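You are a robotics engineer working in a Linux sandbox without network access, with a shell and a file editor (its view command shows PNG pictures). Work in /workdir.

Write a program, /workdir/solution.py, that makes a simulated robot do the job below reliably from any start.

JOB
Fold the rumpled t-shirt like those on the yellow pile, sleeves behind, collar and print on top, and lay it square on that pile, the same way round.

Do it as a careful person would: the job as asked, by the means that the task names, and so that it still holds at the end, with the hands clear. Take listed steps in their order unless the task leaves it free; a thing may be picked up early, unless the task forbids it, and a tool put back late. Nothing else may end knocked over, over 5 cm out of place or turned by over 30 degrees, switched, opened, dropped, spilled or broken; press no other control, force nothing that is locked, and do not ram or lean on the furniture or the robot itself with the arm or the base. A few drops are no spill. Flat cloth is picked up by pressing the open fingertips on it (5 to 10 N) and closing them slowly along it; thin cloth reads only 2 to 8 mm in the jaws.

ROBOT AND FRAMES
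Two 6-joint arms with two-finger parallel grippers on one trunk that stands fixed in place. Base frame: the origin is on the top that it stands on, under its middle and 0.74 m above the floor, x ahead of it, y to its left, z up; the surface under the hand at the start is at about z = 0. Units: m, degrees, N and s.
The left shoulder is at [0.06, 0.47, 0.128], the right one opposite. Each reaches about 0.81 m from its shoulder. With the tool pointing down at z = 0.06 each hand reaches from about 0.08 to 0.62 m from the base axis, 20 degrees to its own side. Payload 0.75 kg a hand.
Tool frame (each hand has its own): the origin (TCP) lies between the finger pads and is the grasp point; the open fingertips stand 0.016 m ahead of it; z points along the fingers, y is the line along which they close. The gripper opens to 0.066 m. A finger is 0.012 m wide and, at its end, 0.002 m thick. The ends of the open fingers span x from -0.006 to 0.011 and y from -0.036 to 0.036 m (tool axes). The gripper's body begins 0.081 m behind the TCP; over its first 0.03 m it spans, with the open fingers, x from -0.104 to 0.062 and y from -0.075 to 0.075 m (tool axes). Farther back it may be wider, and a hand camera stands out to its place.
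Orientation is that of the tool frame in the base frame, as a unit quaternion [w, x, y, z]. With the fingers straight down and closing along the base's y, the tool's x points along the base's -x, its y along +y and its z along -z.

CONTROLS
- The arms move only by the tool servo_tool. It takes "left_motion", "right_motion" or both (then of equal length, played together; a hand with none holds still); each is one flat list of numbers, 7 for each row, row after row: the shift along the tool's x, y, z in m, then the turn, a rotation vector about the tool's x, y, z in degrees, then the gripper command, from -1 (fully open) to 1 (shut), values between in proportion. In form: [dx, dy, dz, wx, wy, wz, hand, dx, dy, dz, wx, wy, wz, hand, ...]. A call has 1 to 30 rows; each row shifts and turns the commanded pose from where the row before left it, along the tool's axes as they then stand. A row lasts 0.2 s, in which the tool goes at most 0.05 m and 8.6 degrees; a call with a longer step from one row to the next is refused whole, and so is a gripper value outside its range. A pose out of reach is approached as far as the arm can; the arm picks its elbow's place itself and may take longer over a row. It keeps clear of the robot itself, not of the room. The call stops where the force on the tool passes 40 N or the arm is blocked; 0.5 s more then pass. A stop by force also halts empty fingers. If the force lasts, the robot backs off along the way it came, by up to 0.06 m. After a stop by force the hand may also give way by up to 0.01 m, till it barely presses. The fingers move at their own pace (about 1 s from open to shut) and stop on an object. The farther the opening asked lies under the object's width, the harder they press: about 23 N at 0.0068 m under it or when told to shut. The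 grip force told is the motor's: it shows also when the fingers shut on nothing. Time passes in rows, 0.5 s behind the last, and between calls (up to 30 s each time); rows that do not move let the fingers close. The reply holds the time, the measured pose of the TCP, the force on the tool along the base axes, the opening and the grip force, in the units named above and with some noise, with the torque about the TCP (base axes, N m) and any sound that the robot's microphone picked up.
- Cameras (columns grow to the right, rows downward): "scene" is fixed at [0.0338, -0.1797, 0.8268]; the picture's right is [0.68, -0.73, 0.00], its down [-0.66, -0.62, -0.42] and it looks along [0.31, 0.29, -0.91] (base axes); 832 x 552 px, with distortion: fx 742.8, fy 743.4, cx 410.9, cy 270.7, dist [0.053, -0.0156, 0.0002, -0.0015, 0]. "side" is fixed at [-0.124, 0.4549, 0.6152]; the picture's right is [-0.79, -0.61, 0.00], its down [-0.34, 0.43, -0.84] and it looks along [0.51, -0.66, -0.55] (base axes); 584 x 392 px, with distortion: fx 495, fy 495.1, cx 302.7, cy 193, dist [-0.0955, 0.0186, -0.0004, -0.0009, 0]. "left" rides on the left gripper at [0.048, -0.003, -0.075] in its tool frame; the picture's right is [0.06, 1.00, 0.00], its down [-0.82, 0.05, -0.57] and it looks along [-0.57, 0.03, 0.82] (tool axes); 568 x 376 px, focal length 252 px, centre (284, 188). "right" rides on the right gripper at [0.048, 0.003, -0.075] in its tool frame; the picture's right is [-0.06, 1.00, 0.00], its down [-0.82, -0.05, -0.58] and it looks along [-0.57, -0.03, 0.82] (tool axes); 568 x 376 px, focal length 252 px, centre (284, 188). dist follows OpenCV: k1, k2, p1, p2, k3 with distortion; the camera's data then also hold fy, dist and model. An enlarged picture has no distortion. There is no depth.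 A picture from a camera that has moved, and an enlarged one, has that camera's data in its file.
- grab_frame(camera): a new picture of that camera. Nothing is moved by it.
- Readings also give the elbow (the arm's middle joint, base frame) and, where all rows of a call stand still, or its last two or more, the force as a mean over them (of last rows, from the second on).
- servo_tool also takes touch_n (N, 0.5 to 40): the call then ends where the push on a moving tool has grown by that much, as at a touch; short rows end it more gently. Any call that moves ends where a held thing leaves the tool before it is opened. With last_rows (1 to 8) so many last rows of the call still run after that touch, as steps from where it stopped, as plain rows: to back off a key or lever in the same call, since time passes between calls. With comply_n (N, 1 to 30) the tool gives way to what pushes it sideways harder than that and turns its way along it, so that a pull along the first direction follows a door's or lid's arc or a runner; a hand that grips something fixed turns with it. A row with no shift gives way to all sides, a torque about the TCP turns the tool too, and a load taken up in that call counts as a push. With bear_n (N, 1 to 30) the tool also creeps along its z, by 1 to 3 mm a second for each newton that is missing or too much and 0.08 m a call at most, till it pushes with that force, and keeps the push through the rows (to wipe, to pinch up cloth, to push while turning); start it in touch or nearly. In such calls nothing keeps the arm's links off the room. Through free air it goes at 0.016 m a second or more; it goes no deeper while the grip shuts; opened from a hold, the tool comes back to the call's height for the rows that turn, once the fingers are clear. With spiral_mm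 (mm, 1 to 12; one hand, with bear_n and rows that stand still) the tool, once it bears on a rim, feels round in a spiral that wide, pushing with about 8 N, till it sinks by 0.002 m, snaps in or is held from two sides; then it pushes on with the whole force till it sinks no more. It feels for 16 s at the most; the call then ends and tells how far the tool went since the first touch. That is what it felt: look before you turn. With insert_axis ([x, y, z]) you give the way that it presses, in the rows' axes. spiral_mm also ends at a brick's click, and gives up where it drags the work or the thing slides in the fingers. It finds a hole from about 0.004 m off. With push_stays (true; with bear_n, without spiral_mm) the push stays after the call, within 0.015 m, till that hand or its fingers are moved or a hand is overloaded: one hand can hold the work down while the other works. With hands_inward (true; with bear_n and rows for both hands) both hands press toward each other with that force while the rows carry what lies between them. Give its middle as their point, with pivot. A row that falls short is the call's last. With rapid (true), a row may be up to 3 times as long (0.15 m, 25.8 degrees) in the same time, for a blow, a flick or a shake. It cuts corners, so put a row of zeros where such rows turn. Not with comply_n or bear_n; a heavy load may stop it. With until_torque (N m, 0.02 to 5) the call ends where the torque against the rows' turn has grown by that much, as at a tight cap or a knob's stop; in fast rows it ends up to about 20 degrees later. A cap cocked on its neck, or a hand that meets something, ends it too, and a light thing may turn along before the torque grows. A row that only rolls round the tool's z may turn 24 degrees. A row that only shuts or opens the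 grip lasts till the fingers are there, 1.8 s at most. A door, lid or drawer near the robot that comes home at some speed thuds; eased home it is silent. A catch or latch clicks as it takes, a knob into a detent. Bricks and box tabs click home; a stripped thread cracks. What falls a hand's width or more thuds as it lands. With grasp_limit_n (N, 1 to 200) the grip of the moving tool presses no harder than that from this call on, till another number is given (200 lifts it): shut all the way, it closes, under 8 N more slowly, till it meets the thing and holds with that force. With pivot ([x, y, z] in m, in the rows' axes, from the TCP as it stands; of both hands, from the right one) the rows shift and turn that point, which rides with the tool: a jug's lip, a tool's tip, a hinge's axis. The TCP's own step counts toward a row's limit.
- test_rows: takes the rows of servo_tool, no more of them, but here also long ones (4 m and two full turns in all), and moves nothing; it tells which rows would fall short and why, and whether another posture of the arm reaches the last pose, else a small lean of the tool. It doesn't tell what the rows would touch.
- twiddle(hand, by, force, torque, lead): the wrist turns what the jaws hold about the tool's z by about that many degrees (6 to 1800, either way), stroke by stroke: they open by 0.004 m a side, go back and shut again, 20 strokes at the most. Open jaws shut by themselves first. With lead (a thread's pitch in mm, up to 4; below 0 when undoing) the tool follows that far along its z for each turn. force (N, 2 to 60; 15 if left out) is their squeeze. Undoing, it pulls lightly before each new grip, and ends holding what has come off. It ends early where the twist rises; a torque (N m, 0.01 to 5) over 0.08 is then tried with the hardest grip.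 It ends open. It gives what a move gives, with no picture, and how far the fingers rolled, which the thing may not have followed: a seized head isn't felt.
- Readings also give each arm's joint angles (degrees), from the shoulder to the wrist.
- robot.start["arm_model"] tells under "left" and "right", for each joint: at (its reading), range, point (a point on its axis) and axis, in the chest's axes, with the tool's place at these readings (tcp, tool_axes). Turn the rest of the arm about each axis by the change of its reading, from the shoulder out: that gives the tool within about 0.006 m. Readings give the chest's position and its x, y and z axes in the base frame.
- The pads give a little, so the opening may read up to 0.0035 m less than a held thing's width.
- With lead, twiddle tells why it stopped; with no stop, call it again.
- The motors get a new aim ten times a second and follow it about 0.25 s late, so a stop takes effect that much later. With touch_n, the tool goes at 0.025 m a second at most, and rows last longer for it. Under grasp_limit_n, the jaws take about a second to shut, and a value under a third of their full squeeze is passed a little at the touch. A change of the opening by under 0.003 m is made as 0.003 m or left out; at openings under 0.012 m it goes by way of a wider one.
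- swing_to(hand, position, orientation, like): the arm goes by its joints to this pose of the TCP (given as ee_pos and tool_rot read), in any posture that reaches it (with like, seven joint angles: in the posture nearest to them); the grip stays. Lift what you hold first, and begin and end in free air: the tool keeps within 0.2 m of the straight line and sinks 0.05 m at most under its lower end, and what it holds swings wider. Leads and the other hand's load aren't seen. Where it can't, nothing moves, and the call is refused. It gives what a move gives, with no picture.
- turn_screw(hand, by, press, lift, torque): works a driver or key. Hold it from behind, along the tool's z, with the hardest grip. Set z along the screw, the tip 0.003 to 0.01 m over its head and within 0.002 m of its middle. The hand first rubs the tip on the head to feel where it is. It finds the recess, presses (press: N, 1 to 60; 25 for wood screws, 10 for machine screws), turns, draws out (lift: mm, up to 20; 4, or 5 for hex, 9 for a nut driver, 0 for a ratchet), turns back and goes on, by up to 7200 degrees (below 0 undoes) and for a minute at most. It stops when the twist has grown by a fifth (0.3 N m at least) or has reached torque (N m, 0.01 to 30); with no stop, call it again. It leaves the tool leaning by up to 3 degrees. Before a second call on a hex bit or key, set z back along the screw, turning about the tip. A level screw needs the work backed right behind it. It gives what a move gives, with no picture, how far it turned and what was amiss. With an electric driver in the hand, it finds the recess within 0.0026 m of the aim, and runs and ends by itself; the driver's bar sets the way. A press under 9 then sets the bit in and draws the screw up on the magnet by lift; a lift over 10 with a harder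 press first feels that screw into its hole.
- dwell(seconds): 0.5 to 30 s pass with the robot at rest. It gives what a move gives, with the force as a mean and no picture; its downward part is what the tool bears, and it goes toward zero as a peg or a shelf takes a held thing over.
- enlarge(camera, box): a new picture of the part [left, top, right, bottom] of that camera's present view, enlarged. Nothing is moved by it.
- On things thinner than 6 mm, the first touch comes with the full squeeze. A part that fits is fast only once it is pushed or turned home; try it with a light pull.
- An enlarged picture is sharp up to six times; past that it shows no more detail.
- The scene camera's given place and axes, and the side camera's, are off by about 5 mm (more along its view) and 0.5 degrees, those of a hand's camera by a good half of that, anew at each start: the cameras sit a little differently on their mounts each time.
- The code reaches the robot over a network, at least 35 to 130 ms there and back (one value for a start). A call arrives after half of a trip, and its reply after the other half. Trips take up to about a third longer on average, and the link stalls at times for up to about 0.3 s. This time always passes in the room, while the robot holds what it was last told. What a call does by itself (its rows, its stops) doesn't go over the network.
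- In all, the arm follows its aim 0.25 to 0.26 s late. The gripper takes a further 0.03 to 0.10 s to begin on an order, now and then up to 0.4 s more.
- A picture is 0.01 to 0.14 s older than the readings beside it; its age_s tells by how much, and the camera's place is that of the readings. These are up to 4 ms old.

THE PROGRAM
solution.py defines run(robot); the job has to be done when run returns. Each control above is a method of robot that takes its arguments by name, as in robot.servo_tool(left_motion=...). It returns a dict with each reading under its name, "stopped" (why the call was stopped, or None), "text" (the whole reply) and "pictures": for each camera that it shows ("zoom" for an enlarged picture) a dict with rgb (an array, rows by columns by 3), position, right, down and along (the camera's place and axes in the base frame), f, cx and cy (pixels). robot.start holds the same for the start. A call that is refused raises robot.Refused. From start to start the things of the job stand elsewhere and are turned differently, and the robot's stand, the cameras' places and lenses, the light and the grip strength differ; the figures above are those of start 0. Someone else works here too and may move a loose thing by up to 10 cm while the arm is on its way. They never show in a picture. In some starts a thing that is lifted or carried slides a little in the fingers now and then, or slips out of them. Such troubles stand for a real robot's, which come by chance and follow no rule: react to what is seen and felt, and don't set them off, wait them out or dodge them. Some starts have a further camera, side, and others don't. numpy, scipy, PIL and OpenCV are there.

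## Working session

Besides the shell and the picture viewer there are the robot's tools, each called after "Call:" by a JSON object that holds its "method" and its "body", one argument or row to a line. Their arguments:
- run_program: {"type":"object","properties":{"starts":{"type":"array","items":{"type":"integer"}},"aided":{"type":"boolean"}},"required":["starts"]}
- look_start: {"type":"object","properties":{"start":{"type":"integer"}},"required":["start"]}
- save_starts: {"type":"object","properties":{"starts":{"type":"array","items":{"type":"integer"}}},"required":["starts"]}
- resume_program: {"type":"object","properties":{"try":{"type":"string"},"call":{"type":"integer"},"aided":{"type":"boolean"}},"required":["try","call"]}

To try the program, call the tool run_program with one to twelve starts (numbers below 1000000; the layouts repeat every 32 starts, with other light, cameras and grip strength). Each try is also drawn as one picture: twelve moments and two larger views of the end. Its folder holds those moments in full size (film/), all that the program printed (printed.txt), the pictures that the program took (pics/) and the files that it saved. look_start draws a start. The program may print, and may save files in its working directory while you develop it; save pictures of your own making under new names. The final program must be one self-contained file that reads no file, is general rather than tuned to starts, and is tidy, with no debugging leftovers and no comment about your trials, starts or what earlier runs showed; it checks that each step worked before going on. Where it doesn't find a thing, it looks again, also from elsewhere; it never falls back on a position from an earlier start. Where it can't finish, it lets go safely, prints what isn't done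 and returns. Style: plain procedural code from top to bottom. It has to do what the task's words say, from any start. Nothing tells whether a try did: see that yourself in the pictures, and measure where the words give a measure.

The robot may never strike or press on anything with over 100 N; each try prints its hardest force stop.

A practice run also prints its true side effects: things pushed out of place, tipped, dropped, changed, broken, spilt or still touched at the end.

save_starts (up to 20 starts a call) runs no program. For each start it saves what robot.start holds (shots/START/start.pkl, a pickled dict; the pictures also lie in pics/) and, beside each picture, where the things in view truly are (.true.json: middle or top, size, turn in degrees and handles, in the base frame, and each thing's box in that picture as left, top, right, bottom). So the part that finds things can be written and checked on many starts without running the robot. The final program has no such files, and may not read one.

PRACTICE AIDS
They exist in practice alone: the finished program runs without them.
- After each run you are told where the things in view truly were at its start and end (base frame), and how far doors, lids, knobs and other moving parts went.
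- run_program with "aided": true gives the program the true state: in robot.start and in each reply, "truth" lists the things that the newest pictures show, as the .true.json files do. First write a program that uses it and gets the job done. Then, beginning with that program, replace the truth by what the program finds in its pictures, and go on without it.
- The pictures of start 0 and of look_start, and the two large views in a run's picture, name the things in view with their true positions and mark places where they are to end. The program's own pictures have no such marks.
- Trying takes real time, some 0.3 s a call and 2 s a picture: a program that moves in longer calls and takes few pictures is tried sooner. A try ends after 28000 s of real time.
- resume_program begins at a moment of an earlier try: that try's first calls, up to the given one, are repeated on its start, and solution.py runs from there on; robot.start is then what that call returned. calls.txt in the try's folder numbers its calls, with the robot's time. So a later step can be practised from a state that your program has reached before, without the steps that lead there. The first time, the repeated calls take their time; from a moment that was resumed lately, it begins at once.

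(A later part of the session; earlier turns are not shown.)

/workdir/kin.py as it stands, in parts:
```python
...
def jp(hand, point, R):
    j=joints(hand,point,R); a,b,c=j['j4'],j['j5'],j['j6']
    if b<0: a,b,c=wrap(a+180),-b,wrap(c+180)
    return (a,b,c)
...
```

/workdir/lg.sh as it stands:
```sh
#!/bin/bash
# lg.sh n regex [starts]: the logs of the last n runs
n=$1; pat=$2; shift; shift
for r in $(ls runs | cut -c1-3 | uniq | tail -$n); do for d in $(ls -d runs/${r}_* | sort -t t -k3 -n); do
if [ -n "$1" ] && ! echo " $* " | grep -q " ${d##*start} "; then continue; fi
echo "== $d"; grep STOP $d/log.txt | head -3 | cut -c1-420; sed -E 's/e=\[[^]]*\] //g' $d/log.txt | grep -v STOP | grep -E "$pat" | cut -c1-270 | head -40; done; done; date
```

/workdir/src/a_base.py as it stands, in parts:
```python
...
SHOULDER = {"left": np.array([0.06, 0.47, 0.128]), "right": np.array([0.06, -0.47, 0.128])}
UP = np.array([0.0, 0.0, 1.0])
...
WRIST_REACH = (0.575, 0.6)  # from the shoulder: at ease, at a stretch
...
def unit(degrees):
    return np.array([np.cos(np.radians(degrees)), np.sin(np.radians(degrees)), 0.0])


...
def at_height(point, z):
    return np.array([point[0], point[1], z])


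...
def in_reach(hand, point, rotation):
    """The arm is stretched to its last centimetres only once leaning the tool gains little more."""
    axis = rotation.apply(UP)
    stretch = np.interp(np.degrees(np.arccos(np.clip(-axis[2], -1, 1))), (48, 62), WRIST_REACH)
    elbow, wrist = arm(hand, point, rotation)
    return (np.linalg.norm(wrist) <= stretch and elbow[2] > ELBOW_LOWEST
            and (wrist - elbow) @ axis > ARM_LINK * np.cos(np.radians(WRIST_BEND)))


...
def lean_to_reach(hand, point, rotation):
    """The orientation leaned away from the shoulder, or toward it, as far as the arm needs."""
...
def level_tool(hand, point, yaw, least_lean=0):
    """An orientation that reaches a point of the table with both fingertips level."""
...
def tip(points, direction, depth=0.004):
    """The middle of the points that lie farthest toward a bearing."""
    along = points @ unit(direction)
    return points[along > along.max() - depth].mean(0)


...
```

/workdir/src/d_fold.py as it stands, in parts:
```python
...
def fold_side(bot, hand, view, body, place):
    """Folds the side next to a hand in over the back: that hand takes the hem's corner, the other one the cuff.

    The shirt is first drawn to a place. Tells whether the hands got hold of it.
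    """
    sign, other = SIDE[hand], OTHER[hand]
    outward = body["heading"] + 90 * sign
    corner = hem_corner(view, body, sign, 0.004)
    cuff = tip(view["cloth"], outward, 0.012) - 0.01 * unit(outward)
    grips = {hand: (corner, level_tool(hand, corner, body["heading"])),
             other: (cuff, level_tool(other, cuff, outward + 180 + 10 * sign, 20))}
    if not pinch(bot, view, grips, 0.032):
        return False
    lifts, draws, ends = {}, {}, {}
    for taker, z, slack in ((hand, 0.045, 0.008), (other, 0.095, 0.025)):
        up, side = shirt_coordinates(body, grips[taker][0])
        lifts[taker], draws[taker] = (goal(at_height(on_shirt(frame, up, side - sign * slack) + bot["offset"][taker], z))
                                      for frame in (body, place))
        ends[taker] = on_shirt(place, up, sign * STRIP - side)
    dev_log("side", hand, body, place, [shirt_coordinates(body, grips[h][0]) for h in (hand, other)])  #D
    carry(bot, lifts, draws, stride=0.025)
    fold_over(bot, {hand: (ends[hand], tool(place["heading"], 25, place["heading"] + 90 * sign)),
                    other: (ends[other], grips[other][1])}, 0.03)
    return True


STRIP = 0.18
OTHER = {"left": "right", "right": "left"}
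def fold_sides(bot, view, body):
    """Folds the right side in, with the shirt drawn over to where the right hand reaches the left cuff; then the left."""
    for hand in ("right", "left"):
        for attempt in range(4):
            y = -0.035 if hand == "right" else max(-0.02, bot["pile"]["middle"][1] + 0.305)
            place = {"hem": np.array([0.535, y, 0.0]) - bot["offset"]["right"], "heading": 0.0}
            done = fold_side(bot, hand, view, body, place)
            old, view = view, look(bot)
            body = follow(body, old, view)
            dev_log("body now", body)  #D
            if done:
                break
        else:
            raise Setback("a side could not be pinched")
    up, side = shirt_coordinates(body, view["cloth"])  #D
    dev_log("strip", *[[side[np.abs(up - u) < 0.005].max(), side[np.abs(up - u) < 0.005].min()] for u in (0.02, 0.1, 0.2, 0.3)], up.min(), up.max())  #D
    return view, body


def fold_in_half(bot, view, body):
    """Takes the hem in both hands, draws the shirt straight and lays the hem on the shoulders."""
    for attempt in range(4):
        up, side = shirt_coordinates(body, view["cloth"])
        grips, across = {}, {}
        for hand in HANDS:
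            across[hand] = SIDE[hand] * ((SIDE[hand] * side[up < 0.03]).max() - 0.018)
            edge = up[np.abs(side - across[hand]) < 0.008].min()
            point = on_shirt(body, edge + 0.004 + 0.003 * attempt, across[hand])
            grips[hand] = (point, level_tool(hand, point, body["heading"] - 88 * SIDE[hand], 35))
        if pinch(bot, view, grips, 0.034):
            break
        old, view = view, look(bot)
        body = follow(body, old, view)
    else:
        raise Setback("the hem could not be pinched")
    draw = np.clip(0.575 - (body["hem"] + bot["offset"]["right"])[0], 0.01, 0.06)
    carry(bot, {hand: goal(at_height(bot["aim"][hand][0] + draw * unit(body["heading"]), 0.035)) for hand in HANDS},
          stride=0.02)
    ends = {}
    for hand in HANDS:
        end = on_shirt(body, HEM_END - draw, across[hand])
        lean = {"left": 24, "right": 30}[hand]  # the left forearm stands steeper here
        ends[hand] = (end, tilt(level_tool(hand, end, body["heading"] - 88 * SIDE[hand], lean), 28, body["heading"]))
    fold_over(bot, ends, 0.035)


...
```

Call:
{"method": "resume_program", "body": {
  "try": "065_start22",
  "call": 47,
  "aided": true
}}

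```text
start 22: the program ran to its end; ended at 134 s after 30 calls; force stops 0; side effects: none; picture: runs/068_start22/film.png
truly, at the start (base frame, m): yellow t-shirt middle [0.291, 0.158, 0.023], its own corners (two of the hem, then the upper outer ends) [[0.364, 0.212, 0.002], [0.276, 0.238, 0.015], [0.204, 0.217, 0.011], [0.364, 0.079, 0.001]], the middle of its top edge [0.179, 0.146, 0.015], 24% lying open; caddy cross wall middle [0.405, -0.663, 0.037], turned 0.0 degrees; caddy cross wall middle [0.405, -0.701, 0.037], turned 0.0 degrees; folded yellow t-shirt middle [0.253, -0.265, 0.051], turned -90.0 degrees; folded yellow t-shirt middle [0.253, -0.271, 0.03], turned -89.0 degrees; folded yellow t-shirt middle [0.258, -0.266, 0.01], turned -91.0 degrees; marker plate middle [0.285, -0.69, 0.008], turned -90.0 degrees; cross wall holder middle [0.405, -0.72, 0.008], turned -90.0 degrees; folded white t-shirt middle [0.273, 0.557, 0.071], turned -91.0 degrees; folded white t-shirt middle [0.274, 0.554, 0.05], turned -90.0 degrees; folded white t-shirt middle [0.272, 0.549, 0.03], turned -89.0 degrees; folded white t-shirt middle [0.278, 0.555, 0.01], turned -91.0 degrees
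truly, at the end (base frame, m): yellow t-shirt middle [0.344, 0.012, 0.008], its own corners (two of the hem, then the upper outer ends) [[0.533, 0.064, 0.014], [0.543, -0.004, 0.019], [0.263, 0.027, 0.023], [0.249, -0.02, 0.029]], the middle of its top edge [0.173, -0.013, 0.002], 51% lying open; folded white t-shirt middle [0.273, 0.557, 0.071], turned -91.0 degrees; folded white t-shirt middle [0.274, 0.554, 0.05], turned -90.0 degrees; folded yellow t-shirt middle [0.253, -0.27, 0.051], turned -90.0 degrees; folded white t-shirt middle [0.272, 0.549, 0.03], turned -89.0 degrees; folded yellow t-shirt middle [0.253, -0.271, 0.03], turned -89.0 degrees; folded white t-shirt middle [0.278, 0.555, 0.01], turned -91.0 degrees; folded yellow t-shirt middle [0.258, -0.266, 0.01], turned -91.0 degrees; caddy cross wall middle [0.405, -0.663, 0.037], turned 0.0 degrees; caddy cross wall middle [0.405, -0.701, 0.037], turned 0.0 degrees; marker plate middle [0.285, -0.69, 0.008], turned -90.0 degrees; cross wall holder middle [0.405, -0.72, 0.008], turned -90.0 degrees
```

```bash
cd /workdir && ./multi.py last2 'look|match' 200; ./lg.sh 2 'side|body now|pinch|strip|Setback:|folded'
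```

```text
== runs/067_start13
#11 pinch t=84.5 r: p=[0.5479, -0.1172, 0.0174] miss=[-0.0021, 0.0028] Fz=8.6 gap=0.0018; l: p=[0.2666, -0.1911, 0.017] miss=[-0.0035, -0.0041] Fz=10.3 gap=0.0025;
#11 side right {hem=[0.546, 0.032, 0.0] heading=0.0000 width=0.2920 length=0.3840} {hem=[0.527, -0.023, 0.0] heading=0.0000} [[0.0120 -0.1420] [0.2809 -0.2080]]
#13 folded t=89.5 l: p=[0.2517, -0.0035, 0.0204] F=[6.9, -12.9, -3.3] gap=0.0025; r: p=[0.5274, -0.071, 0.0393] F=[3.7, 4.6, 5.7] gap=0.0015;
#17 body now {hem=[0.538, -0.028, 0.0] heading=-6.0000 width=0.2920 length=0.3840}
    view, body = fold_sides(bot, view, body)
  File "solution.py", line 831, in fold_sides
    done = fold_side(bot, hand, view, body, place)
  File "solution.py", line 805, in fold_side
<run_path>.Setback: the cloth lies out of the right hand's reach
== runs/068_start22
#9 pinch t=96.0 r: p=[0.5116, -0.0817, 0.021] miss=[0.0011, 0.0028] Fz=8.7 gap=0.0022; l: p=[0.2277, -0.1214, 0.0186] miss=[0.001, -0.0002] Fz=6.1 gap=0.004;
#9 side right {hem=[0.5402, 0.0571, 0.0] heading=-8.1323 width=0.2913 length=0.3903} {hem=[0.54, -0.029, 0.0] heading=0.0000} [[0.0109 -0.1405] [0.2803 -0.2120]]
#11 folded t=102.0 l: p=[0.2553, -0.0108, 0.0228] F=[7.9, -16.7, 2.6] gap=0.0026; r: p=[0.5265, -0.076, 0.0306] F=[-14.5, -15.0, 1.9] gap=0.0022;
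#15 body now {hem=[0.5462, -0.0329, 0.0] heading=-3.1323 width=0.2913 length=0.3903}
#24 pinch t=122.4 l: p=[0.533, 0.0976, 0.0196] miss=[-0.0019, -0.0036] Fz=8.7 gap=0.0022; r: p=[0.2639, 0.1861, 0.0166] miss=[0.0034, 0.0019] Fz=10.2 gap=0.0042;
#24 side left {hem=[0.5462, -0.0329, 0.0] heading=-3.1323 width=0.2913 length=0.3903} {hem=[0.537, 0.0312, 0.0] heading=0.0000} [[0.0141 0.1426] [0.2894 0.2067]]
#26 folded t=127.5 l: p=[0.5191, 0.0625, 0.0316] F=[-13.1, 15.0, 1.7] gap=0.0021; r: p=[0.2438, 0.0016, 0.0227] F=[5.6, 11.6, -0.9] gap=0.004;
#30 body now {hem=[0.5482, 0.0391, 0.0] heading=6.8677 width=0.2913 length=0.3903}
#30 strip [0.0785 -0.0872] [0.0841 -0.0821] [0.0859 -0.0798] [0.0859 -0.0758] -0.0059 0.3886
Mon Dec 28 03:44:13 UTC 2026
```

View /workdir/v/a.png

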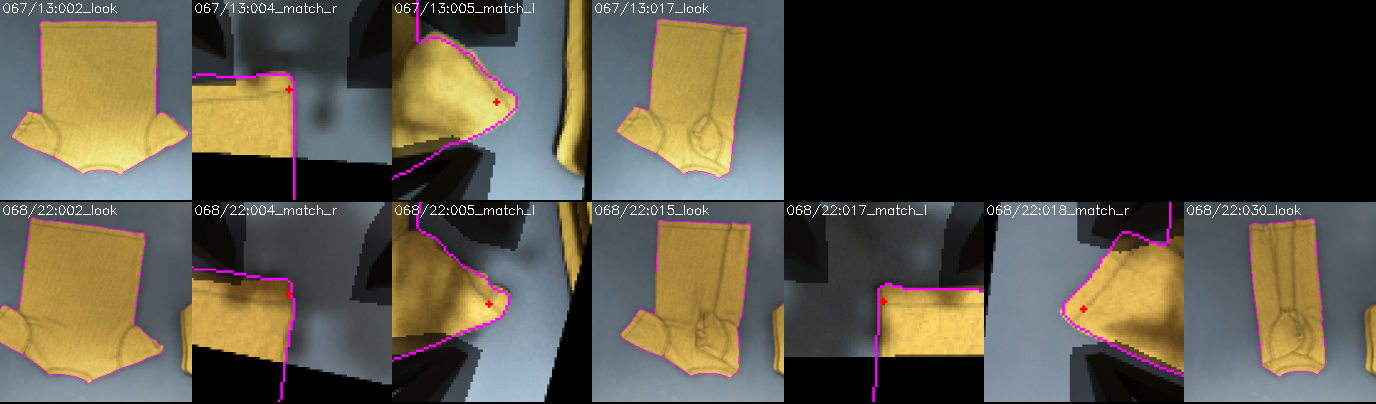

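```bash
cd /workdir && python3 - <<'EOF'
p='/workdir/src/a_base.py'; s=open(p).read()
s=s.replace('''    """The arm is stretched to its last centimetres only once leaning the tool gains little more."""
    axis = rotation.apply(UP)
    stretch = np.interp(np.degrees(np.arccos(np.clip(-axis[2], -1, 1))), (48, 62), WRIST_REACH)
''','''    """The arm is stretched to its last centimetres only once the tool can lean little more.

    With its camera uppermost the gripper's wide side comes near the table, so it can lean less.
    """
    camera_side, _, axis = rotation.as_matrix().T
    leans = (35, 40) if camera_side[2] > 0.5 else (48, 62)
    stretch = np.interp(np.degrees(np.arccos(np.clip(-axis[2], -1, 1))), leans, WRIST_REACH)
''')
open(p,'w').write(s)
p='/workdir/src/d_fold.py'; s=open(p).read()
s=s.replace('''    cuff = tip(view["cloth"], outward, 0.012) - 0.01 * unit(outward)
''','''    near = np.linalg.norm((view["cloth"] + bot["offset"][other] - SHOULDER[other])[:, :2], axis=1) < 0.715
    cuff = tip(view["cloth"][near], outward, 0.012) - 0.01 * unit(outward)
''').replace("(other, 0.095, 0.025)","(other, 0.11, 0.02)").replace("STRIP = 0.18","STRIP = 0.19").replace("y = -0.035 if","y = -0.025 if")
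s=s.replace("edge + 0.004 + 0.003 * attempt, across","edge + 0.007 + 0.003 * attempt, across")
open(p,'w').write(s)
EOF
./mk.sh exp9.txt; python3 - <<'EOF'
from solution import *
from kin import jp
for hand,p,yaw in (('right',[.24,.2,0],-80),('right',[.26,.215,0],-80),('right',[.26,.222,0],-80),('right',[.3,.2,0],-87)):
    R=level_tool(hand,np.array(p),yaw,20); print(hand,p,np.round(R.apply(UP),2),np.round(R.apply([1,0,0]),2),jp(hand,at_height(p,.03),R), np.round(lean_to_reach(hand,at_height(p,0.005),R).apply(UP),2))
EOF
```

```text
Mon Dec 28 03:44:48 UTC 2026
right [0.24, 0.2, 0] [-0.11  0.61 -0.79] [-0.14  0.78  0.62] (25, 48, -138) [-0.11  0.61 -0.79]
right [0.26, 0.215, 0] [ 0.    0.64 -0.77] [-0.    0.77  0.64] (18, 44, -151) [ 0.    0.64 -0.77]
right [0.26, 0.222, 0] [ 0.06  0.64 -0.77] [0.07 0.76 0.64] (13, 43, -160) [ 0.06  0.64 -0.77]
right [0.3, 0.2, 0] [-0.03  0.64 -0.77] [-0.04  0.76  0.64] (24, 48, -142) [-0.03  0.64 -0.77]
```

Call:
{"method": "run_program", "body": {
  "starts": [1,2,4,6,7,13,22,30],
  "aided": true
}}

```text
start 1: the program ran to its end; ended at 230 s after 146 calls; force stops 0; side effects: none; picture: runs/069_start1/film.png
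truly, at the start (base frame, m): yellow t-shirt middle [0.313, 0.096, 0.023], its own corners (two of the hem, then the upper outer ends) [[0.404, 0.09, 0.002], [0.353, 0.166, 0.015], [0.285, 0.197, 0.011], [0.318, -0.011, 0.001]], the middle of its top edge [0.22, 0.159, 0.015], 24% lying open; folded yellow t-shirt middle [0.303, -0.315, 0.051], turned -90.0 degrees; folded yellow t-shirt middle [0.303, -0.321, 0.03], turned -89.0 degrees; folded white t-shirt middle [0.323, 0.507, 0.071], turned -91.0 degrees; folded yellow t-shirt middle [0.308, -0.316, 0.01], turned -91.0 degrees; folded white t-shirt middle [0.324, 0.504, 0.05], turned -90.0 degrees; folded white t-shirt middle [0.322, 0.499, 0.03], turned -89.0 degrees; folded white t-shirt middle [0.328, 0.505, 0.01], turned -91.0 degrees
truly, at the end (base frame, m): yellow t-shirt middle [0.309, -0.308, 0.08], its own corners (two of the hem, then the upper outer ends) [[0.387, -0.263, 0.067], [0.353, -0.408, 0.078], [0.363, -0.298, 0.077], [0.322, -0.325, 0.068]], the middle of its top edge [0.401, -0.322, 0.057], 24% lying open; folded white t-shirt middle [0.323, 0.507, 0.071], turned -91.0 degrees; folded white t-shirt middle [0.324, 0.504, 0.05], turned -90.0 degrees; folded yellow t-shirt middle [0.301, -0.313, 0.051], turned -90.0 degrees; folded white t-shirt middle [0.322, 0.499, 0.03], turned -89.0 degrees; folded yellow t-shirt middle [0.301, -0.321, 0.03], turned -89.0 degrees; folded white t-shirt middle [0.328, 0.505, 0.01], turned -91.0 degrees; folded yellow t-shirt middle [0.307, -0.315, 0.01], turned -92.0 degrees; caddy cross wall middle [0.455, -0.713, 0.037], turned 0.0 degrees; marker plate middle [0.335, -0.74, 0.008], turned -90.0 degrees; caddy cross wall middle [0.455, -0.751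, 0.037], turned 0.0 degrees; pink memo block middle [0.245, -0.78, 0.039], turned -90.0 degrees; cross wall holder middle [0.455, -0.77, 0.008], turned -90.0 degrees

start 2: the program ran to its end; ended at 285 s after 169 calls; force stops 0; side effects: none; picture: runs/069_start2/film.png
truly, at the start (base frame, m): yellow t-shirt middle [0.337, 0.16, 0.023], its own corners (two of the hem, then the upper outer ends) [[0.423, 0.192, 0.002], [0.345, 0.24, 0.015], [0.27, 0.24, 0.011], [0.386, 0.064, 0.001]], the middle of its top edge [0.226, 0.179, 0.015], 24% lying open; folded white t-shirt middle [0.323, 0.557, 0.071], turned -91.0 degrees; caddy cross wall middle [0.455, -0.663, 0.037], turned 0.0 degrees; folded white t-shirt middle [0.324, 0.554, 0.05], turned -90.0 degrees; folded yellow t-shirt middle [0.303, -0.265, 0.051], turned -90.0 degrees; folded white t-shirt middle [0.322, 0.549, 0.03], turned -89.0 degrees; folded yellow t-shirt middle [0.303, -0.271, 0.03], turned -89.0 degrees; caddy cross wall middle [0.455, -0.701, 0.037], turned 0.0 degrees; folded yellow t-shirt middle [0.308, -0.266, 0.01], turned -91.0 degrees; marker plate middle [0.335, -0.69, 0.008], turned -90.0 degrees; folded white t-shirt middle [0.328, 0.555, 0.01], turned -91.0 degrees; cross wall holder middle [0.455, -0.72, 0.008], turned -90.0 degrees; pink memo block middle [0.245, -0.73, 0.039], turned -90.0 degrees
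truly, at the end (base frame, m): yellow t-shirt middle [0.253, -0.26, 0.081], its own corners (two of the hem, then the upper outer ends) [[0.38, -0.24, 0.074], [0.369, -0.293, 0.069], [0.281, -0.261, 0.092], [0.319, -0.259, 0.086]], the middle of its top edge [0.289, -0.245, 0.095], 22% lying open; folded white t-shirt middle [0.323, 0.557, 0.071], turned -91.0 degrees; folded white t-shirt middle [0.324, 0.554, 0.05], turned -90.0 degrees; folded yellow t-shirt middle [0.296, -0.261, 0.051], turned -90.0 degrees; folded white t-shirt middle [0.322, 0.549, 0.03], turned -89.0 degrees; folded yellow t-shirt middle [0.297, -0.267, 0.03], turned -89.0 degrees; folded white t-shirt middle [0.328, 0.555, 0.01], turned -91.0 degrees; folded yellow t-shirt middle [0.303, -0.262, 0.01], turned -91.0 degrees; caddy cross wall middle [0.455, -0.663, 0.037], turned 0.0 degrees; marker plate middle [0.335, -0.69, 0.008], turned -90.0 degrees; caddy cross wall middle [0.455, -0.701, 0.037], turned 0.0 degrees; pink memo block middle [0.245, -0.73, 0.039], turned -90.0 degrees; cross wall holder middle [0.455, -0.72, 0.008], turned -90.0 degrees

start 4: the program ran to its end; ended at 229 s after 134 calls; force stops 0; side effects: none; picture: runs/069_start4/film.png
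truly, at the start (base frame, m): yellow t-shirt middle [0.261, 0.073, 0.023], its own corners (two of the hem, then the upper outer ends) [[0.343, 0.111, 0.002], [0.262, 0.153, 0.015], [0.187, 0.146, 0.011], [0.317, -0.019, 0.001]], the middle of its top edge [0.149, 0.082, 0.015], 24% lying open; folded white t-shirt middle [0.323, 0.507, 0.071], turned -91.0 degrees; folded white t-shirt middle [0.324, 0.504, 0.05], turned -90.0 degrees; folded white t-shirt middle [0.322, 0.499, 0.03], turned -89.0 degrees; folded white t-shirt middle [0.328, 0.505, 0.01], turned -91.0 degrees; folded yellow t-shirt middle [0.303, -0.315, 0.051], turned -90.0 degrees; folded yellow t-shirt middle [0.303, -0.321, 0.03], turned -89.0 degrees; folded yellow t-shirt middle [0.308, -0.316, 0.01], turned -91.0 degrees
truly, at the end (base frame, m): yellow t-shirt middle [0.279, -0.318, 0.08], its own corners (two of the hem, then the upper outer ends) [[0.348, -0.296, 0.063], [0.327, -0.363, 0.077], [0.338, -0.314, 0.081], [0.292, -0.329, 0.067]], the middle of its top edge [0.381, -0.308, 0.063], 24% lying open; folded white t-shirt middle [0.323, 0.507, 0.071], turned -91.0 degrees; folded white t-shirt middle [0.324, 0.504, 0.05], turned -90.0 degrees; folded yellow t-shirt middle [0.299, -0.312, 0.051], turned -91.0 degrees; folded white t-shirt middle [0.322, 0.499, 0.03], turned -89.0 degrees; folded yellow t-shirt middle [0.3, -0.32, 0.03], turned -89.0 degrees; folded white t-shirt middle [0.328, 0.505, 0.01], turned -91.0 degrees; folded yellow t-shirt middle [0.306, -0.314, 0.01], turned -92.0 degrees; caddy cross wall middle [0.455, -0.713, 0.037], turned 0.0 degrees; marker plate middle [0.335, -0.74, 0.008], turned -90.0 degrees; caddy cross wall middle [0.455, -0.751,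 0.037], turned 0.0 degrees; pink memo block middle [0.245, -0.78, 0.039], turned -90.0 degrees; cross wall holder middle [0.455, -0.77, 0.008], turned -90.0 degrees

start 6: the program ran to its end; ended at 210 s after 132 calls; force stops 0; side effects: none; picture: runs/069_start6/film.png
truly, at the start (base frame, m): yellow t-shirt middle [0.313, 0.099, 0.023], its own corners (two of the hem, then the upper outer ends) [[0.398, 0.133, 0.002], [0.319, 0.18, 0.015], [0.244, 0.177, 0.011], [0.364, 0.005, 0.001]], the middle of its top edge [0.202, 0.115, 0.015], 24% lying open; folded white t-shirt middle [0.323, 0.457, 0.071], turned -91.0 degrees; folded white t-shirt middle [0.324, 0.454, 0.05], turned -90.0 degrees; folded yellow t-shirt middle [0.303, -0.365, 0.051], turned -90.0 degrees; folded white t-shirt middle [0.322, 0.449, 0.03], turned -89.0 degrees; folded yellow t-shirt middle [0.303, -0.371, 0.03], turned -89.0 degrees; folded yellow t-shirt middle [0.308, -0.366, 0.01], turned -91.0 degrees; folded white t-shirt middle [0.328, 0.455, 0.01], turned -91.0 degrees
truly, at the end (base frame, m): yellow t-shirt middle [0.282, -0.334, 0.078], its own corners (two of the hem, then the upper outer ends) [[0.343, -0.283, 0.068], [0.335, -0.367, 0.067], [0.321, -0.306, 0.078], [0.326, -0.355, 0.073]], the middle of its top edge [0.397, -0.354, 0.063], 27% lying open; folded white t-shirt middle [0.323, 0.457, 0.071], turned -91.0 degrees; folded white t-shirt middle [0.324, 0.454, 0.05], turned -90.0 degrees; folded yellow t-shirt middle [0.303, -0.365, 0.051], turned -90.0 degrees; folded white t-shirt middle [0.322, 0.449, 0.03], turned -89.0 degrees; folded yellow t-shirt middle [0.303, -0.371, 0.03], turned -89.0 degrees; folded white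 t-shirt middle [0.328, 0.455, 0.01], turned -91.0 degrees; folded yellow t-shirt middle [0.308, -0.366, 0.01], turned -91.0 degrees; caddy cross wall middle [0.455, -0.763, 0.037], turned 0.0 degrees; marker plate middle [0.335, -0.79, 0.008], turned -90.0 degrees

start 7: the program ran to its end; ended at 214 s after 129 calls; force stops 0; side effects: gift tee is still touched; picture: runs/069_start7/film.png
truly, at the start (base frame, m): yellow t-shirt middle [0.313, 0.035, 0.023], its own corners (two of the hem, then the upper outer ends) [[0.403, 0.046, 0.002], [0.339, 0.111, 0.015], [0.266, 0.128, 0.011], [0.338, -0.07, 0.001]], the middle of its top edge [0.21, 0.079, 0.015], 24% lying open; folded white t-shirt middle [0.273, 0.507, 0.071], turned -91.0 degrees; folded yellow t-shirt middle [0.253, -0.315, 0.051], turned -90.0 degrees; folded white t-shirt middle [0.274, 0.504, 0.05], turned -90.0 degrees; folded yellow t-shirt middle [0.253, -0.321, 0.03], turned -89.0 degrees; folded white t-shirt middle [0.272, 0.499, 0.03], turned -89.0 degrees; folded yellow t-shirt middle [0.258, -0.316, 0.01], turned -91.0 degrees; caddy cross wall middle [0.405, -0.713, 0.037], turned 0.0 degrees; folded white t-shirt middle [0.278, 0.505, 0.01], turned -91.0 degrees; caddy cross wall middle [0.405, -0.751, 0.037], turned 0.0 degrees; marker plate middle [0.285, -0.74, 0.008], turned -90.0 degrees; cross wall holder middle [0.405, -0.77, 0.008], turned -90.0 degrees; pink memo block middle [0.195, -0.78, 0.039], turned -90.0 degrees
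truly, at the end (base frame, m): yellow t-shirt middle [0.222, -0.323, 0.077], its own corners (two of the hem, then the upper outer ends) [[0.302, -0.29, 0.068], [0.299, -0.392, 0.07], [0.232, -0.327, 0.08], [0.246, -0.304, 0.077]], the middle of its top edge [0.311, -0.354, 0.065], 26% lying open; folded white t-shirt middle [0.273, 0.507, 0.071], turned -91.0 degrees; folded white t-shirt middle [0.274, 0.504, 0.05], turned -90.0 degrees; folded white t-shirt middle [0.272, 0.499, 0.03], turned -89.0 degrees; folded yellow t-shirt middle [0.25, -0.313, 0.051], turned -91.0 degrees; folded yellow t-shirt middle [0.251, -0.321, 0.03], turned -89.0 degrees; folded white t-shirt middle [0.278, 0.505, 0.01], turned -91.0 degrees; folded yellow t-shirt middle [0.257, -0.315, 0.01], turned -92.0 degrees; caddy cross wall middle [0.405, -0.713, 0.037], turned 0.0 degrees; caddy cross wall middle [0.405, -0.751, 0.037], turned 0.0 degrees; marker plate middle [0.285, -0.74, 0.008], turned -90.0 degrees; cross wall holder middle [0.405, -0.77, 0.008], turned -90.0 degrees; pink memo block middle [0.195, -0.78, 0.039], turned -90.0 degrees

start 13: the program ran to its end; ended at 226 s after 142 calls; force stops 0; side effects: none; picture: runs/069_start13/film.png
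truly, at the start (base frame, m): yellow t-shirt middle [0.321, 0.117, 0.023], its own corners (two of the hem, then the upper outer ends) [[0.394, 0.172, 0.002], [0.306, 0.197, 0.015], [0.234, 0.175, 0.011], [0.394, 0.039, 0.001]], the middle of its top edge [0.209, 0.105, 0.015], 24% lying open; folded white t-shirt middle [0.323, 0.507, 0.071], turned -91.0 degrees; folded white t-shirt middle [0.323, 0.504, 0.05], turned -90.0 degrees; folded white t-shirt middle [0.322, 0.499, 0.03], turned -89.0 degrees; folded yellow t-shirt middle [0.303, -0.315, 0.051], turned -90.0 degrees; folded white t-shirt middle [0.327, 0.506, 0.01], turned -91.0 degrees; folded yellow t-shirt middle [0.303, -0.321, 0.03], turned -89.0 degrees; folded yellow t-shirt middle [0.308, -0.315, 0.01], turned -91.0 degrees
truly, at the end (base frame, m): yellow t-shirt middle [0.293, -0.322, 0.08], its own corners (two of the hem, then the upper outer ends) [[0.372, -0.269, 0.068], [0.35, -0.364, 0.063], [0.328, -0.324, 0.077], [0.311, -0.332, 0.071]], the middle of its top edge [0.399, -0.322, 0.062], 25% lying open; folded white t-shirt middle [0.323, 0.507, 0.071], turned -91.0 degrees; folded white t-shirt middle [0.323, 0.504, 0.05], turned -90.0 degrees; folded yellow t-shirt middle [0.303, -0.315, 0.051], turned -90.0 degrees; folded white t-shirt middle [0.322, 0.499, 0.03], turned -89.0 degrees; folded yellow t-shirt middle [0.303, -0.321, 0.03], turned -89.0 degrees; folded white t-shirt middle [0.327, 0.506, 0.01], turned -91.0 degrees; folded yellow t-shirt middle [0.308, -0.315, 0.01], turned -91.0 degrees; caddy cross wall middle [0.455, -0.713, 0.037], turned 0.0 degrees; marker plate middle [0.335, -0.74, 0.008], turned -90.0 degrees; caddy cross wall middle [0.455, -0.751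, 0.037], turned 0.0 degrees

start 22: the program ran to its end; ended at 146 s after 86 calls; force stops 0; side effects: gift tee is still touched; picture: runs/069_start22/film.png
truly, at the start (base frame, m): yellow t-shirt middle [0.291, 0.158, 0.023], its own corners (two of the hem, then the upper outer ends) [[0.364, 0.212, 0.002], [0.276, 0.238, 0.015], [0.204, 0.217, 0.011], [0.364, 0.079, 0.001]], the middle of its top edge [0.179, 0.146, 0.015], 24% lying open; caddy cross wall middle [0.405, -0.663, 0.037], turned 0.0 degrees; caddy cross wall middle [0.405, -0.701, 0.037], turned 0.0 degrees; folded yellow t-shirt middle [0.253, -0.265, 0.051], turned -90.0 degrees; folded yellow t-shirt middle [0.253, -0.271, 0.03], turned -89.0 degrees; folded yellow t-shirt middle [0.258, -0.266, 0.01], turned -91.0 degrees; marker plate middle [0.285, -0.69, 0.008], turned -90.0 degrees; cross wall holder middle [0.405, -0.72, 0.008], turned -90.0 degrees; folded white t-shirt middle [0.273, 0.557, 0.071], turned -91.0 degrees; folded white t-shirt middle [0.274, 0.554, 0.05], turned -90.0 degrees; folded white t-shirt middle [0.272, 0.549, 0.03], turned -89.0 degrees; folded white t-shirt middle [0.278, 0.555, 0.01], turned -91.0 degrees
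truly, at the end (base frame, m): yellow t-shirt middle [0.386, 0.02, 0.01], its own corners (two of the hem, then the upper outer ends) [[0.577, 0.076, 0.012], [0.584, -0.016, 0.037], [0.284, 0.005, 0.014], [0.303, -0.041, 0.026]], the middle of its top edge [0.222, 0.012, 0.002], 47% lying open; folded yellow t-shirt middle [0.258, -0.266, 0.01], turned -91.0 degrees; folded yellow t-shirt middle [0.253, -0.265, 0.051], turned -90.0 degrees; folded yellow t-shirt middle [0.253, -0.271, 0.03], turned -89.0 degrees
Setback('a move ended early (stopped in row 3 (left hand): the held thing left the tool; the commanded pose is now the measured one)') fold_in_half

start 30: the program ran to its end; ended at 228 s after 131 calls; force stops 0; side effects: none; picture: runs/069_start30/film.png
truly, at the start (base frame, m): yellow t-shirt middle [0.333, 0.052, 0.023], its own corners (two of the hem, then the upper outer ends) [[0.423, 0.056, 0.002], [0.365, 0.126, 0.015], [0.293, 0.149, 0.011], [0.349, -0.054, 0.001]], the middle of its top edge [0.233, 0.104, 0.015], 24% lying open; folded yellow t-shirt middle [0.303, -0.315, 0.051], turned -90.0 degrees; folded yellow t-shirt middle [0.303, -0.321, 0.03], turned -89.0 degrees; folded white t-shirt middle [0.323, 0.507, 0.071], turned -91.0 degrees; folded yellow t-shirt middle [0.308, -0.316, 0.01], turned -91.0 degrees; folded white t-shirt middle [0.324, 0.504, 0.05], turned -90.0 degrees; folded white t-shirt middle [0.322, 0.499, 0.03], turned -89.0 degrees; folded white t-shirt middle [0.328, 0.505, 0.01], turned -91.0 degrees
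truly, at the end (base frame, m): yellow t-shirt middle [0.175, -0.311, 0.047], its own corners (two of the hem, then the upper outer ends) [[0.285, -0.273, 0.064], [0.229, -0.336, 0.076], [0.188, -0.33, 0.063], [0.172, -0.298, 0.049]], the middle of its top edge [0.224, -0.331, 0.083], 19% lying open; folded white t-shirt middle [0.323, 0.507, 0.071], turned -91.0 degrees; folded white t-shirt middle [0.324, 0.504, 0.05], turned -90.0 degrees; folded yellow t-shirt middle [0.303, -0.315, 0.051], turned -90.0 degrees; folded white t-shirt middle [0.322, 0.499, 0.03], turned -89.0 degrees; folded yellow t-shirt middle [0.303, -0.321, 0.03], turned -89.0 degrees; folded white t-shirt middle [0.328, 0.505, 0.01], turned -91.0 degrees; folded yellow t-shirt middle [0.308, -0.316, 0.01], turned -91.0 degrees; caddy cross wall middle [0.455, -0.713, 0.037], turned 0.0 degrees; marker plate middle [0.335, -0.74, 0.008], turned -90.0 degrees; caddy cross wall middle [0.455, -0.751, 0.037], turned 0.0 degrees; pink memo block middle [0.245, -0.78, 0.039], turned -90.0 degrees; cross wall holder middle [0.455, -0.77, 0.008], turned -90.0 degrees
```

```bash
cd /workdir && ./fin.py last 170; ./lg.sh 1 'flat|body now|strip|Setback:|packet|pile fine|END' | sed -E 's/ (width|length)=[0-9.]*\}$/}/; s/ cuffs .* neck/ neck/' | cut -c1-200
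```

```text
== runs/069_start1
#47 flat {hem=[0.5354, 0.0359, 0.0] heading=-2.6407 width=0.2839 length=0.3677} -0.2268 0.2275
#61 body now {hem=[0.5294, -0.0181, 0.0] heading=1.3593 width=0.2839}
#76 body now {hem=[0.5254, 0.0019, 0.0] heading=1.3593 width=0.2839}
#76 strip [0.0767 -0.0996] [0.0805 -0.0897] [0.0750 -0.0773] [0.0753 -0.0689] -0.0177 0.3585
#115 pile fine [0.3038, -0.3161, 0.0] -0.7639 [-0.004, -0.01, 0.0]
#117 packet {middlheading=-7.4314 length=0.1842 width=0.1848} -11.3775
#145 END hem [[0.387, -0.263, 0.067], [0.353, -0.408, 0.078]] neck [0.401, -0.322, 0.057] top 0.1130 corners [[0.231, -0.373], [0.414, -0.361], [0.41, -0.247], [0.247, -0.237]]
== runs/069_start2
#47 flat {hem=[0.54, 0.0582, 0.0] heading=-11.3150 width=0.2895 length=0.3691} -0.2238 0.2147
#61 body now {hem=[0.546, -0.0178, 0.0] heading=-2.3150 width=0.2895}
#74 body now {hem=[0.548, -0.0098, 0.0] heading=-1.3150 width=0.2895}
#86 body now {hem=[0.55, -0.0038, 0.0] heading=-0.3150 width=0.2895}
#99 body now {hem=[0.55, 0.0022, 0.0] heading=0.6850 width=0.2895}
#114 body now {hem=[0.542, 0.0722, 0.0] heading=7.6850 width=0.2895}
#114 strip [0.0797 -0.0841] [0.0825 -0.0801] [0.0792 -0.0786] [0.0752 -0.0803] 0.0021 0.3631
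#140 pile fine [0.3019, -0.2592, 0.0] -0.7639 [0.0, -0.008, 0.0]
#142 packet {middlheading=5.3558 length=0.1871 width=0.1698} 5.7124
#168 END hem [[0.38, -0.24, 0.074], [0.369, -0.293, 0.069]] neck [0.289, -0.245, 0.095] top 0.1360 corners [[0.188, -0.203], [0.177, -0.331], [0.359, -0.312], [0.355, -0.205]]
== runs/069_start4
#48 flat {hem=[0.5424, 0.0392, 0.0] heading=-2.1436 width=0.2892 length=0.3870} -0.2264 0.2242
#62 body now {hem=[0.5384, -0.0268, 0.0] heading=0.8564 width=0.2892}
#77 body now {hem=[0.5404, -0.0108, 0.0] heading=3.8564 width=0.2892}
#77 strip [0.0785 -0.0923] [0.0794 -0.0869] [0.0767 -0.0802] [0.0749 -0.0695] -0.0068 0.3898
#103 pile fine [0.3062, -0.3186, 0.0] 0.7639 [0.002, 0.0, 0.0]
#105 packet {middlheading=4.9697 length=0.1940 width=0.1725} 5.7142
#133 END hem [[0.348, -0.296, 0.063], [0.327, -0.363, 0.077]] neck [0.381, -0.308, 0.063] top 0.1070 corners [[0.198, -0.381], [0.382, -0.381], [0.389, -0.26], [0.22, -0.241]]
== runs/069_start6
#49 flat {hem=[0.5476, 0.0251, 0.0] heading=-3.2705 width=0.2880 length=0.3809} -0.2300 0.2166
#63 body now {hem=[0.5436, -0.0269, 0.0] heading=-0.2705 width=0.2880}
#77 body now {hem=[0.5436, -0.0209, 0.0] heading=2.7295 width=0.2880}
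#77 strip [0.0839 -0.0844] [0.0779 -0.0846] [0.0827 -0.0839] [0.0835 -0.0831] -0.0092 0.3785
#102 pile fine [0.309, -0.3661, 0.0] 0.7639 [-0.02, -0.016, 0.0]
#104 packet {middlheading=1.0230 length=0.1970 width=0.1852} 1.9095
#131 END hem [[0.343, -0.283, 0.068], [0.335, -0.367, 0.067]] neck [0.397, -0.354, 0.063] top 0.1060 corners [[0.198, -0.407], [0.4, -0.404], [0.392, -0.271], [0.208, -0.26]]
== runs/069_start7
#46 flat {hem=[0.5348, 0.0482, 0.0] heading=-9.9367 width=0.2851 length=0.3775} -0.2246 0.2134
#61 body now {hem=[0.5408, -0.0358, 0.0] heading=-1.9367 width=0.2851}
#74 body now {hem=[0.5308, 0.0142, 0.0] heading=8.0633 width=0.2851}
#74 strip [0.0859 -0.0929] [0.0886 -0.0913] [0.0874 -0.0917] [0.0954 -0.0875] -0.0067 0.3795
#99 pile fine [0.2489, -0.3038, 0.0] -2.2906 [-0.002, -0.024, 0.0]
#101 packet {middlheading=8.1301 length=0.1946 width=0.1884} 10.5595
#128 END hem [[0.302, -0.29, 0.068], [0.299, -0.392, 0.07]] neck [0.311, -0.354, 0.065] top 0.1080 corners [[0.136, -0.39], [0.293, -0.422], [0.301, -0.236], [0.175, -0.236]]
== runs/069_start13
#51 flat {hem=[0.54, 0.028, 0.0] heading=0.0000 width=0.2880 length=0.3700} -0.2260 0.2180
#66 body now {hem=[0.532, -0.016, 0.0] heading=-2.0000 width=0.2880}
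#83 body now {hem=[0.528, 0.004, 0.0] heading=2.0000 width=0.2880}
#83 strip [0.0848 -0.0855] [0.0754 -0.0867] [0.0569 -0.0832] [0.0606 -0.0818] -0.0034 0.3665
#110 pile fine [0.2946, -0.3276, 0.0] 1.5275 [0.004, -0.004, 0.0]
#112 packet {middlheading=0.0000 length=0.1860 width=0.1720} 1.9092
#141 END hem [[0.372, -0.269, 0.068], [0.35, -0.364, 0.063]] neck [0.399, -0.322, 0.062] top 0.1060 corners [[0.227, -0.244], [0.213, -0.383], [0.408, -0.37], [0.416, -0.274]]
== runs/069_start22
#86 STOP stopped in row 3 (left hand): the held thing left the tool; the commanded pose is now the measured one [left hand): the held thing left the tool; the commanded pose is now the measured one] l
#48 flat {hem=[0.5281, 0.0526, 0.0] heading=-9.0936 width=0.2895 length=0.3682} -0.2303 0.2290
#62 body now {hem=[0.5401, -0.0194, 0.0] heading=-0.0936 width=0.2895}
#77 body now {hem=[0.5421, 0.0366, 0.0] heading=0.9064 width=0.2895}
#77 strip [0.0897 -0.0844] [0.0869 -0.0851] [0.0786 -0.0796] [0.0782 -0.0660] -0.0126 0.3726
<run_path>.Setback: a move ended early (stopped in row 3 (left hand): the held thing left the tool; the commanded pose is now the measured one)
== runs/069_start30
#47 flat {hem=[0.5417, 0.0368, 0.0] heading=-2.9279 width=0.2902 length=0.3644} -0.2265 0.2136
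#61 body now {hem=[0.5517, -0.0232, 0.0] heading=0.0721 width=0.2902}
#76 body now {hem=[0.5497, -0.0012, 0.0] heading=6.0721 width=0.2902}
#76 strip [0.0741 -0.0855] [0.0727 -0.0810] [0.0689 -0.0724] [0.0609 -0.0656] -0.0129 0.3811
#101 pile fine [0.299, -0.3121, 0.0] 0.7639 [0.008, -0.01, 0.0]
#103 packet {middlheading=3.5763 length=0.1916 width=0.1481} 3.1957
#130 END hem [[0.285, -0.273, 0.064], [0.229, -0.336, 0.076]] neck [0.224, -0.331, 0.083] top 0.1100 corners [[0.121, -0.244], [0.132, -0.376], [0.252, -0.368], [0.282, -0.235]]
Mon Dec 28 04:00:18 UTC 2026
```

View /workdir/v/a.png

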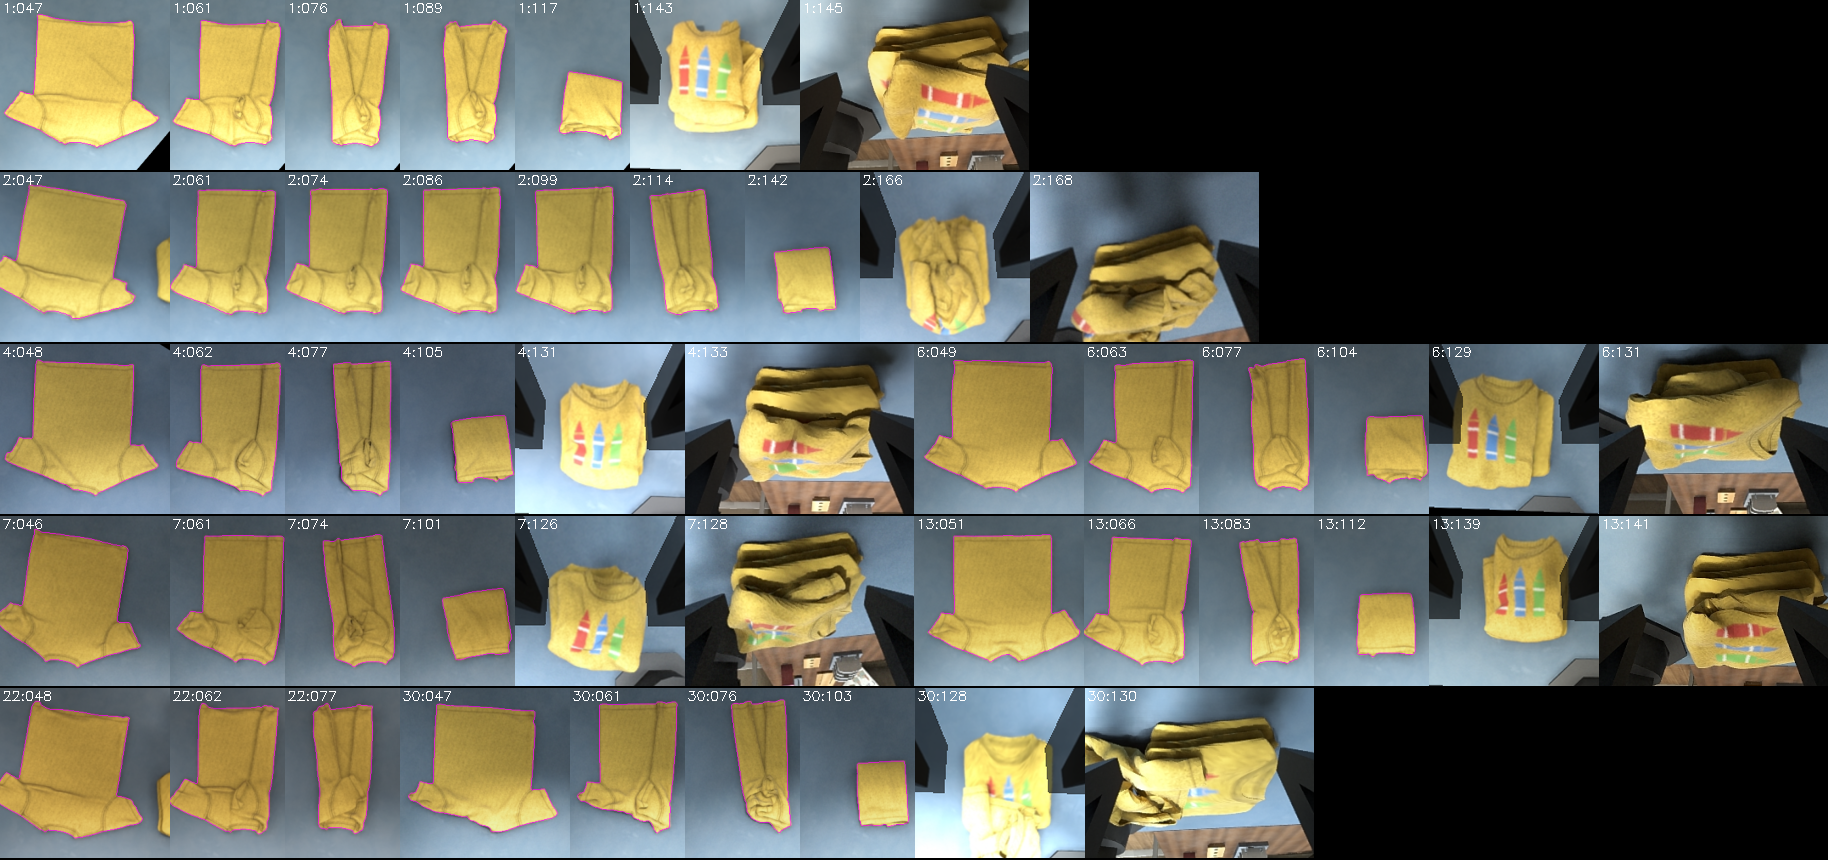

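```bash
cd /workdir && ./lg.sh 1 'pinch|laid|hung t' 2 30 22 | sed -E 's/p=\[([^]]*)\] miss/[\1] m/g' | cut -c1-215 | awk '/^==/{n=0} {n++; if(n==1||n>4)print}'; python3 - <<'EOF'
import cv2,glob,numpy as np
rows=[]
for s in (2,30,7):
    fs=sorted(glob.glob(f'runs/069_start{s}/film/*'))
    print([f.split('/')[-1] for f in fs][-5:], cv2.imread(fs[-3]).shape)
EOF
./multi.py last 'hung' 220
```

```text
== runs/069_start2
#55 pinch t=92.9 r: [0.4978, -0.0892, 0.0175] m=[0.0022, 0.0044] Fz=9.7 gap=0.0019; l: [0.2221, -0.0966, 0.0194] m=[-0.0002, -0.0012] Fz=11.6 gap=0.0053;
#70 pinch t=116.5 l: [0.5332, 0.114, 0.0194] m=[-0.0017, -0.0032] Fz=7.9 gap=0.0; r: [0.2715, 0.1827, 0.0115] m=[0.0023, 0.0028] Fz=9.3 gap=0.0032;
#82 pinch t=137.2 l: [0.5371, 0.12, 0.0194] m=[0.0011, -0.0051] Fz=11.4 gap=0.0; r: [0.2688, 0.1773, 0.012] m=[-0.0003, -0.0003] Fz=7.9 gap=0.0043;
#95 pinch t=155.4 l: [0.5362, 0.1263, 0.0194] m=[-0.0008, -0.0047] Fz=12.3 gap=0.0; r: [0.2653, 0.1784, 0.0116] m=[0.0012, 0.0019] Fz=11.4 gap=0.0029;
#108 pinch t=177.3 l: [0.5341, 0.1351, 0.0191] m=[0.0001, -0.0039] Fz=10.5 gap=0.0018; r: [0.2624, 0.1807, 0.0116] m=[0.0026, 0.0018] Fz=9.3 gap=0.0036;
#123 pinch t=199.6 l: [0.5275, 0.1201, 0.0233] m=[-0.0004, -0.0014] Fz=9.7 gap=0.0029; r: [0.5337, -0.0054, 0.0201] m=[-0.0023, 0.0042] Fz=10.5 gap=0.0029;
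#149 pinch t=242.2 l: [0.3485, 0.0921, 0.0251] m=[-0.0002, 0.0021] Fz=5.2 gap=0.0079; r: [0.351, -0.0283, 0.0214] m=[-0.0006, -0.0019] Fz=7.6 gap=0.0072;
#150 hung t=245.9 l: p=[0.2753, 0.0837, 0.2821] F=[-4.7, 5.5, -8.4] gap=0.0076; r: p=[0.2761, -0.0361, 0.2848] F=[-10.1, -12.5, -9.9] gap=0.007;
#153 laid t=254.1 l: p=[0.2711, -0.209, 0.0886] F=[13.1, -24.4, 5.7] gap=0.0079; r: p=[0.2619, -0.3146, 0.0995] F=[12.9, 2.7, 2.0] gap=0.007;
== runs/069_start22
#42 pinch t=71.9 l: [0.4873, 0.2048, 0.0178] m=[0.0019, -0.0018] Fz=10.7 gap=0.0018; r: [0.4395, -0.0448, 0.0163] m=[0.0003, 0.0018] Fz=12.1 gap=0.0019;
#56 pinch t=96.5 r: [0.5004, -0.0858, 0.0199] m=[0.0009, 0.0032] Fz=11.8 gap=0.0022; l: [0.2129, -0.1215, 0.0181] m=[0.0022, -0.0003] Fz=11.6 gap=0.0032;
#71 pinch t=123.1 l: [0.5355, 0.1032, 0.0199] m=[-0.0025, -0.0018] Fz=8.6 gap=0.0022; r: [0.2619, 0.1877, 0.0152] m=[0.0008, 0.0016] Fz=10.6 gap=0.0043;
#85 pinch t=144.4 l: [0.5317, 0.091, 0.0218] m=[-0.0012, -0.0033] Fz=8.3 gap=0.0014; r: [0.5295, -0.0419, 0.0162] m=[-0.0006, 0.0001] Fz=9.2 gap=0.0027;
== runs/069_start30
#55 pinch t=93.1 r: [0.5005, -0.0997, 0.0187] m=[-0.0015, 0.0035] Fz=10.4 gap=0.0022; l: [0.2274, -0.1597, 0.0233] m=[0.0032, -0.0018] Fz=10.3 gap=0.0036;
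#70 pinch t=114.8 l: [0.5237, 0.1146, 0.0203] m=[-0.0003, -0.0024] Fz=8.4 gap=0.0024; r: [0.2636, 0.1712, 0.0159] m=[0.0, -0.0] Fz=8.4 gap=0.0024;
#84 pinch t=136.1 l: [0.53, 0.0503, 0.025] m=[-0.0019, -0.0002] Fz=7.6 gap=0.0024; r: [0.5378, -0.0649, 0.024] m=[-0.0008, 0.0029] Fz=8.5 gap=0.0032;
#111 pinch t=179.8 l: [0.3449, 0.0108, 0.0296] m=[-0.0, 0.0007] Fz=6.8 gap=0.0082; r: [0.3516, -0.0775, 0.0265] m=[0.0008, 0.002] Fz=8.3 gap=0.0076;
#112 hung t=183.5 l: p=[0.2724, 0.0073, 0.289] F=[-9.6, 14.0, -10.2] gap=0.008; r: p=[0.2765, -0.0866, 0.2888] F=[-6.7, -6.9, -9.4] gap=0.0074;
#115 laid t=191.5 l: p=[0.2693, -0.2759, 0.0995] F=[9.4, -26.8, 6.9] gap=0.008; r: p=[0.2532, -0.3545, 0.0989] F=[12.6, -1.0, 1.5] gap=0.0076;
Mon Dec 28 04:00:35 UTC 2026
['07_137s.png', '08_162s.png', '09_200s.png', '10_233s.png', '11_285s.png'] (400, 640, 3)
['07_126s.png', '08_150s.png', '09_169s.png', '10_202s.png', '11_228s.png'] (400, 640, 3)
['07_118s.png', '08_141s.png', '09_159s.png', '10_192s.png', '11_214s.png'] (400, 640, 3)
```

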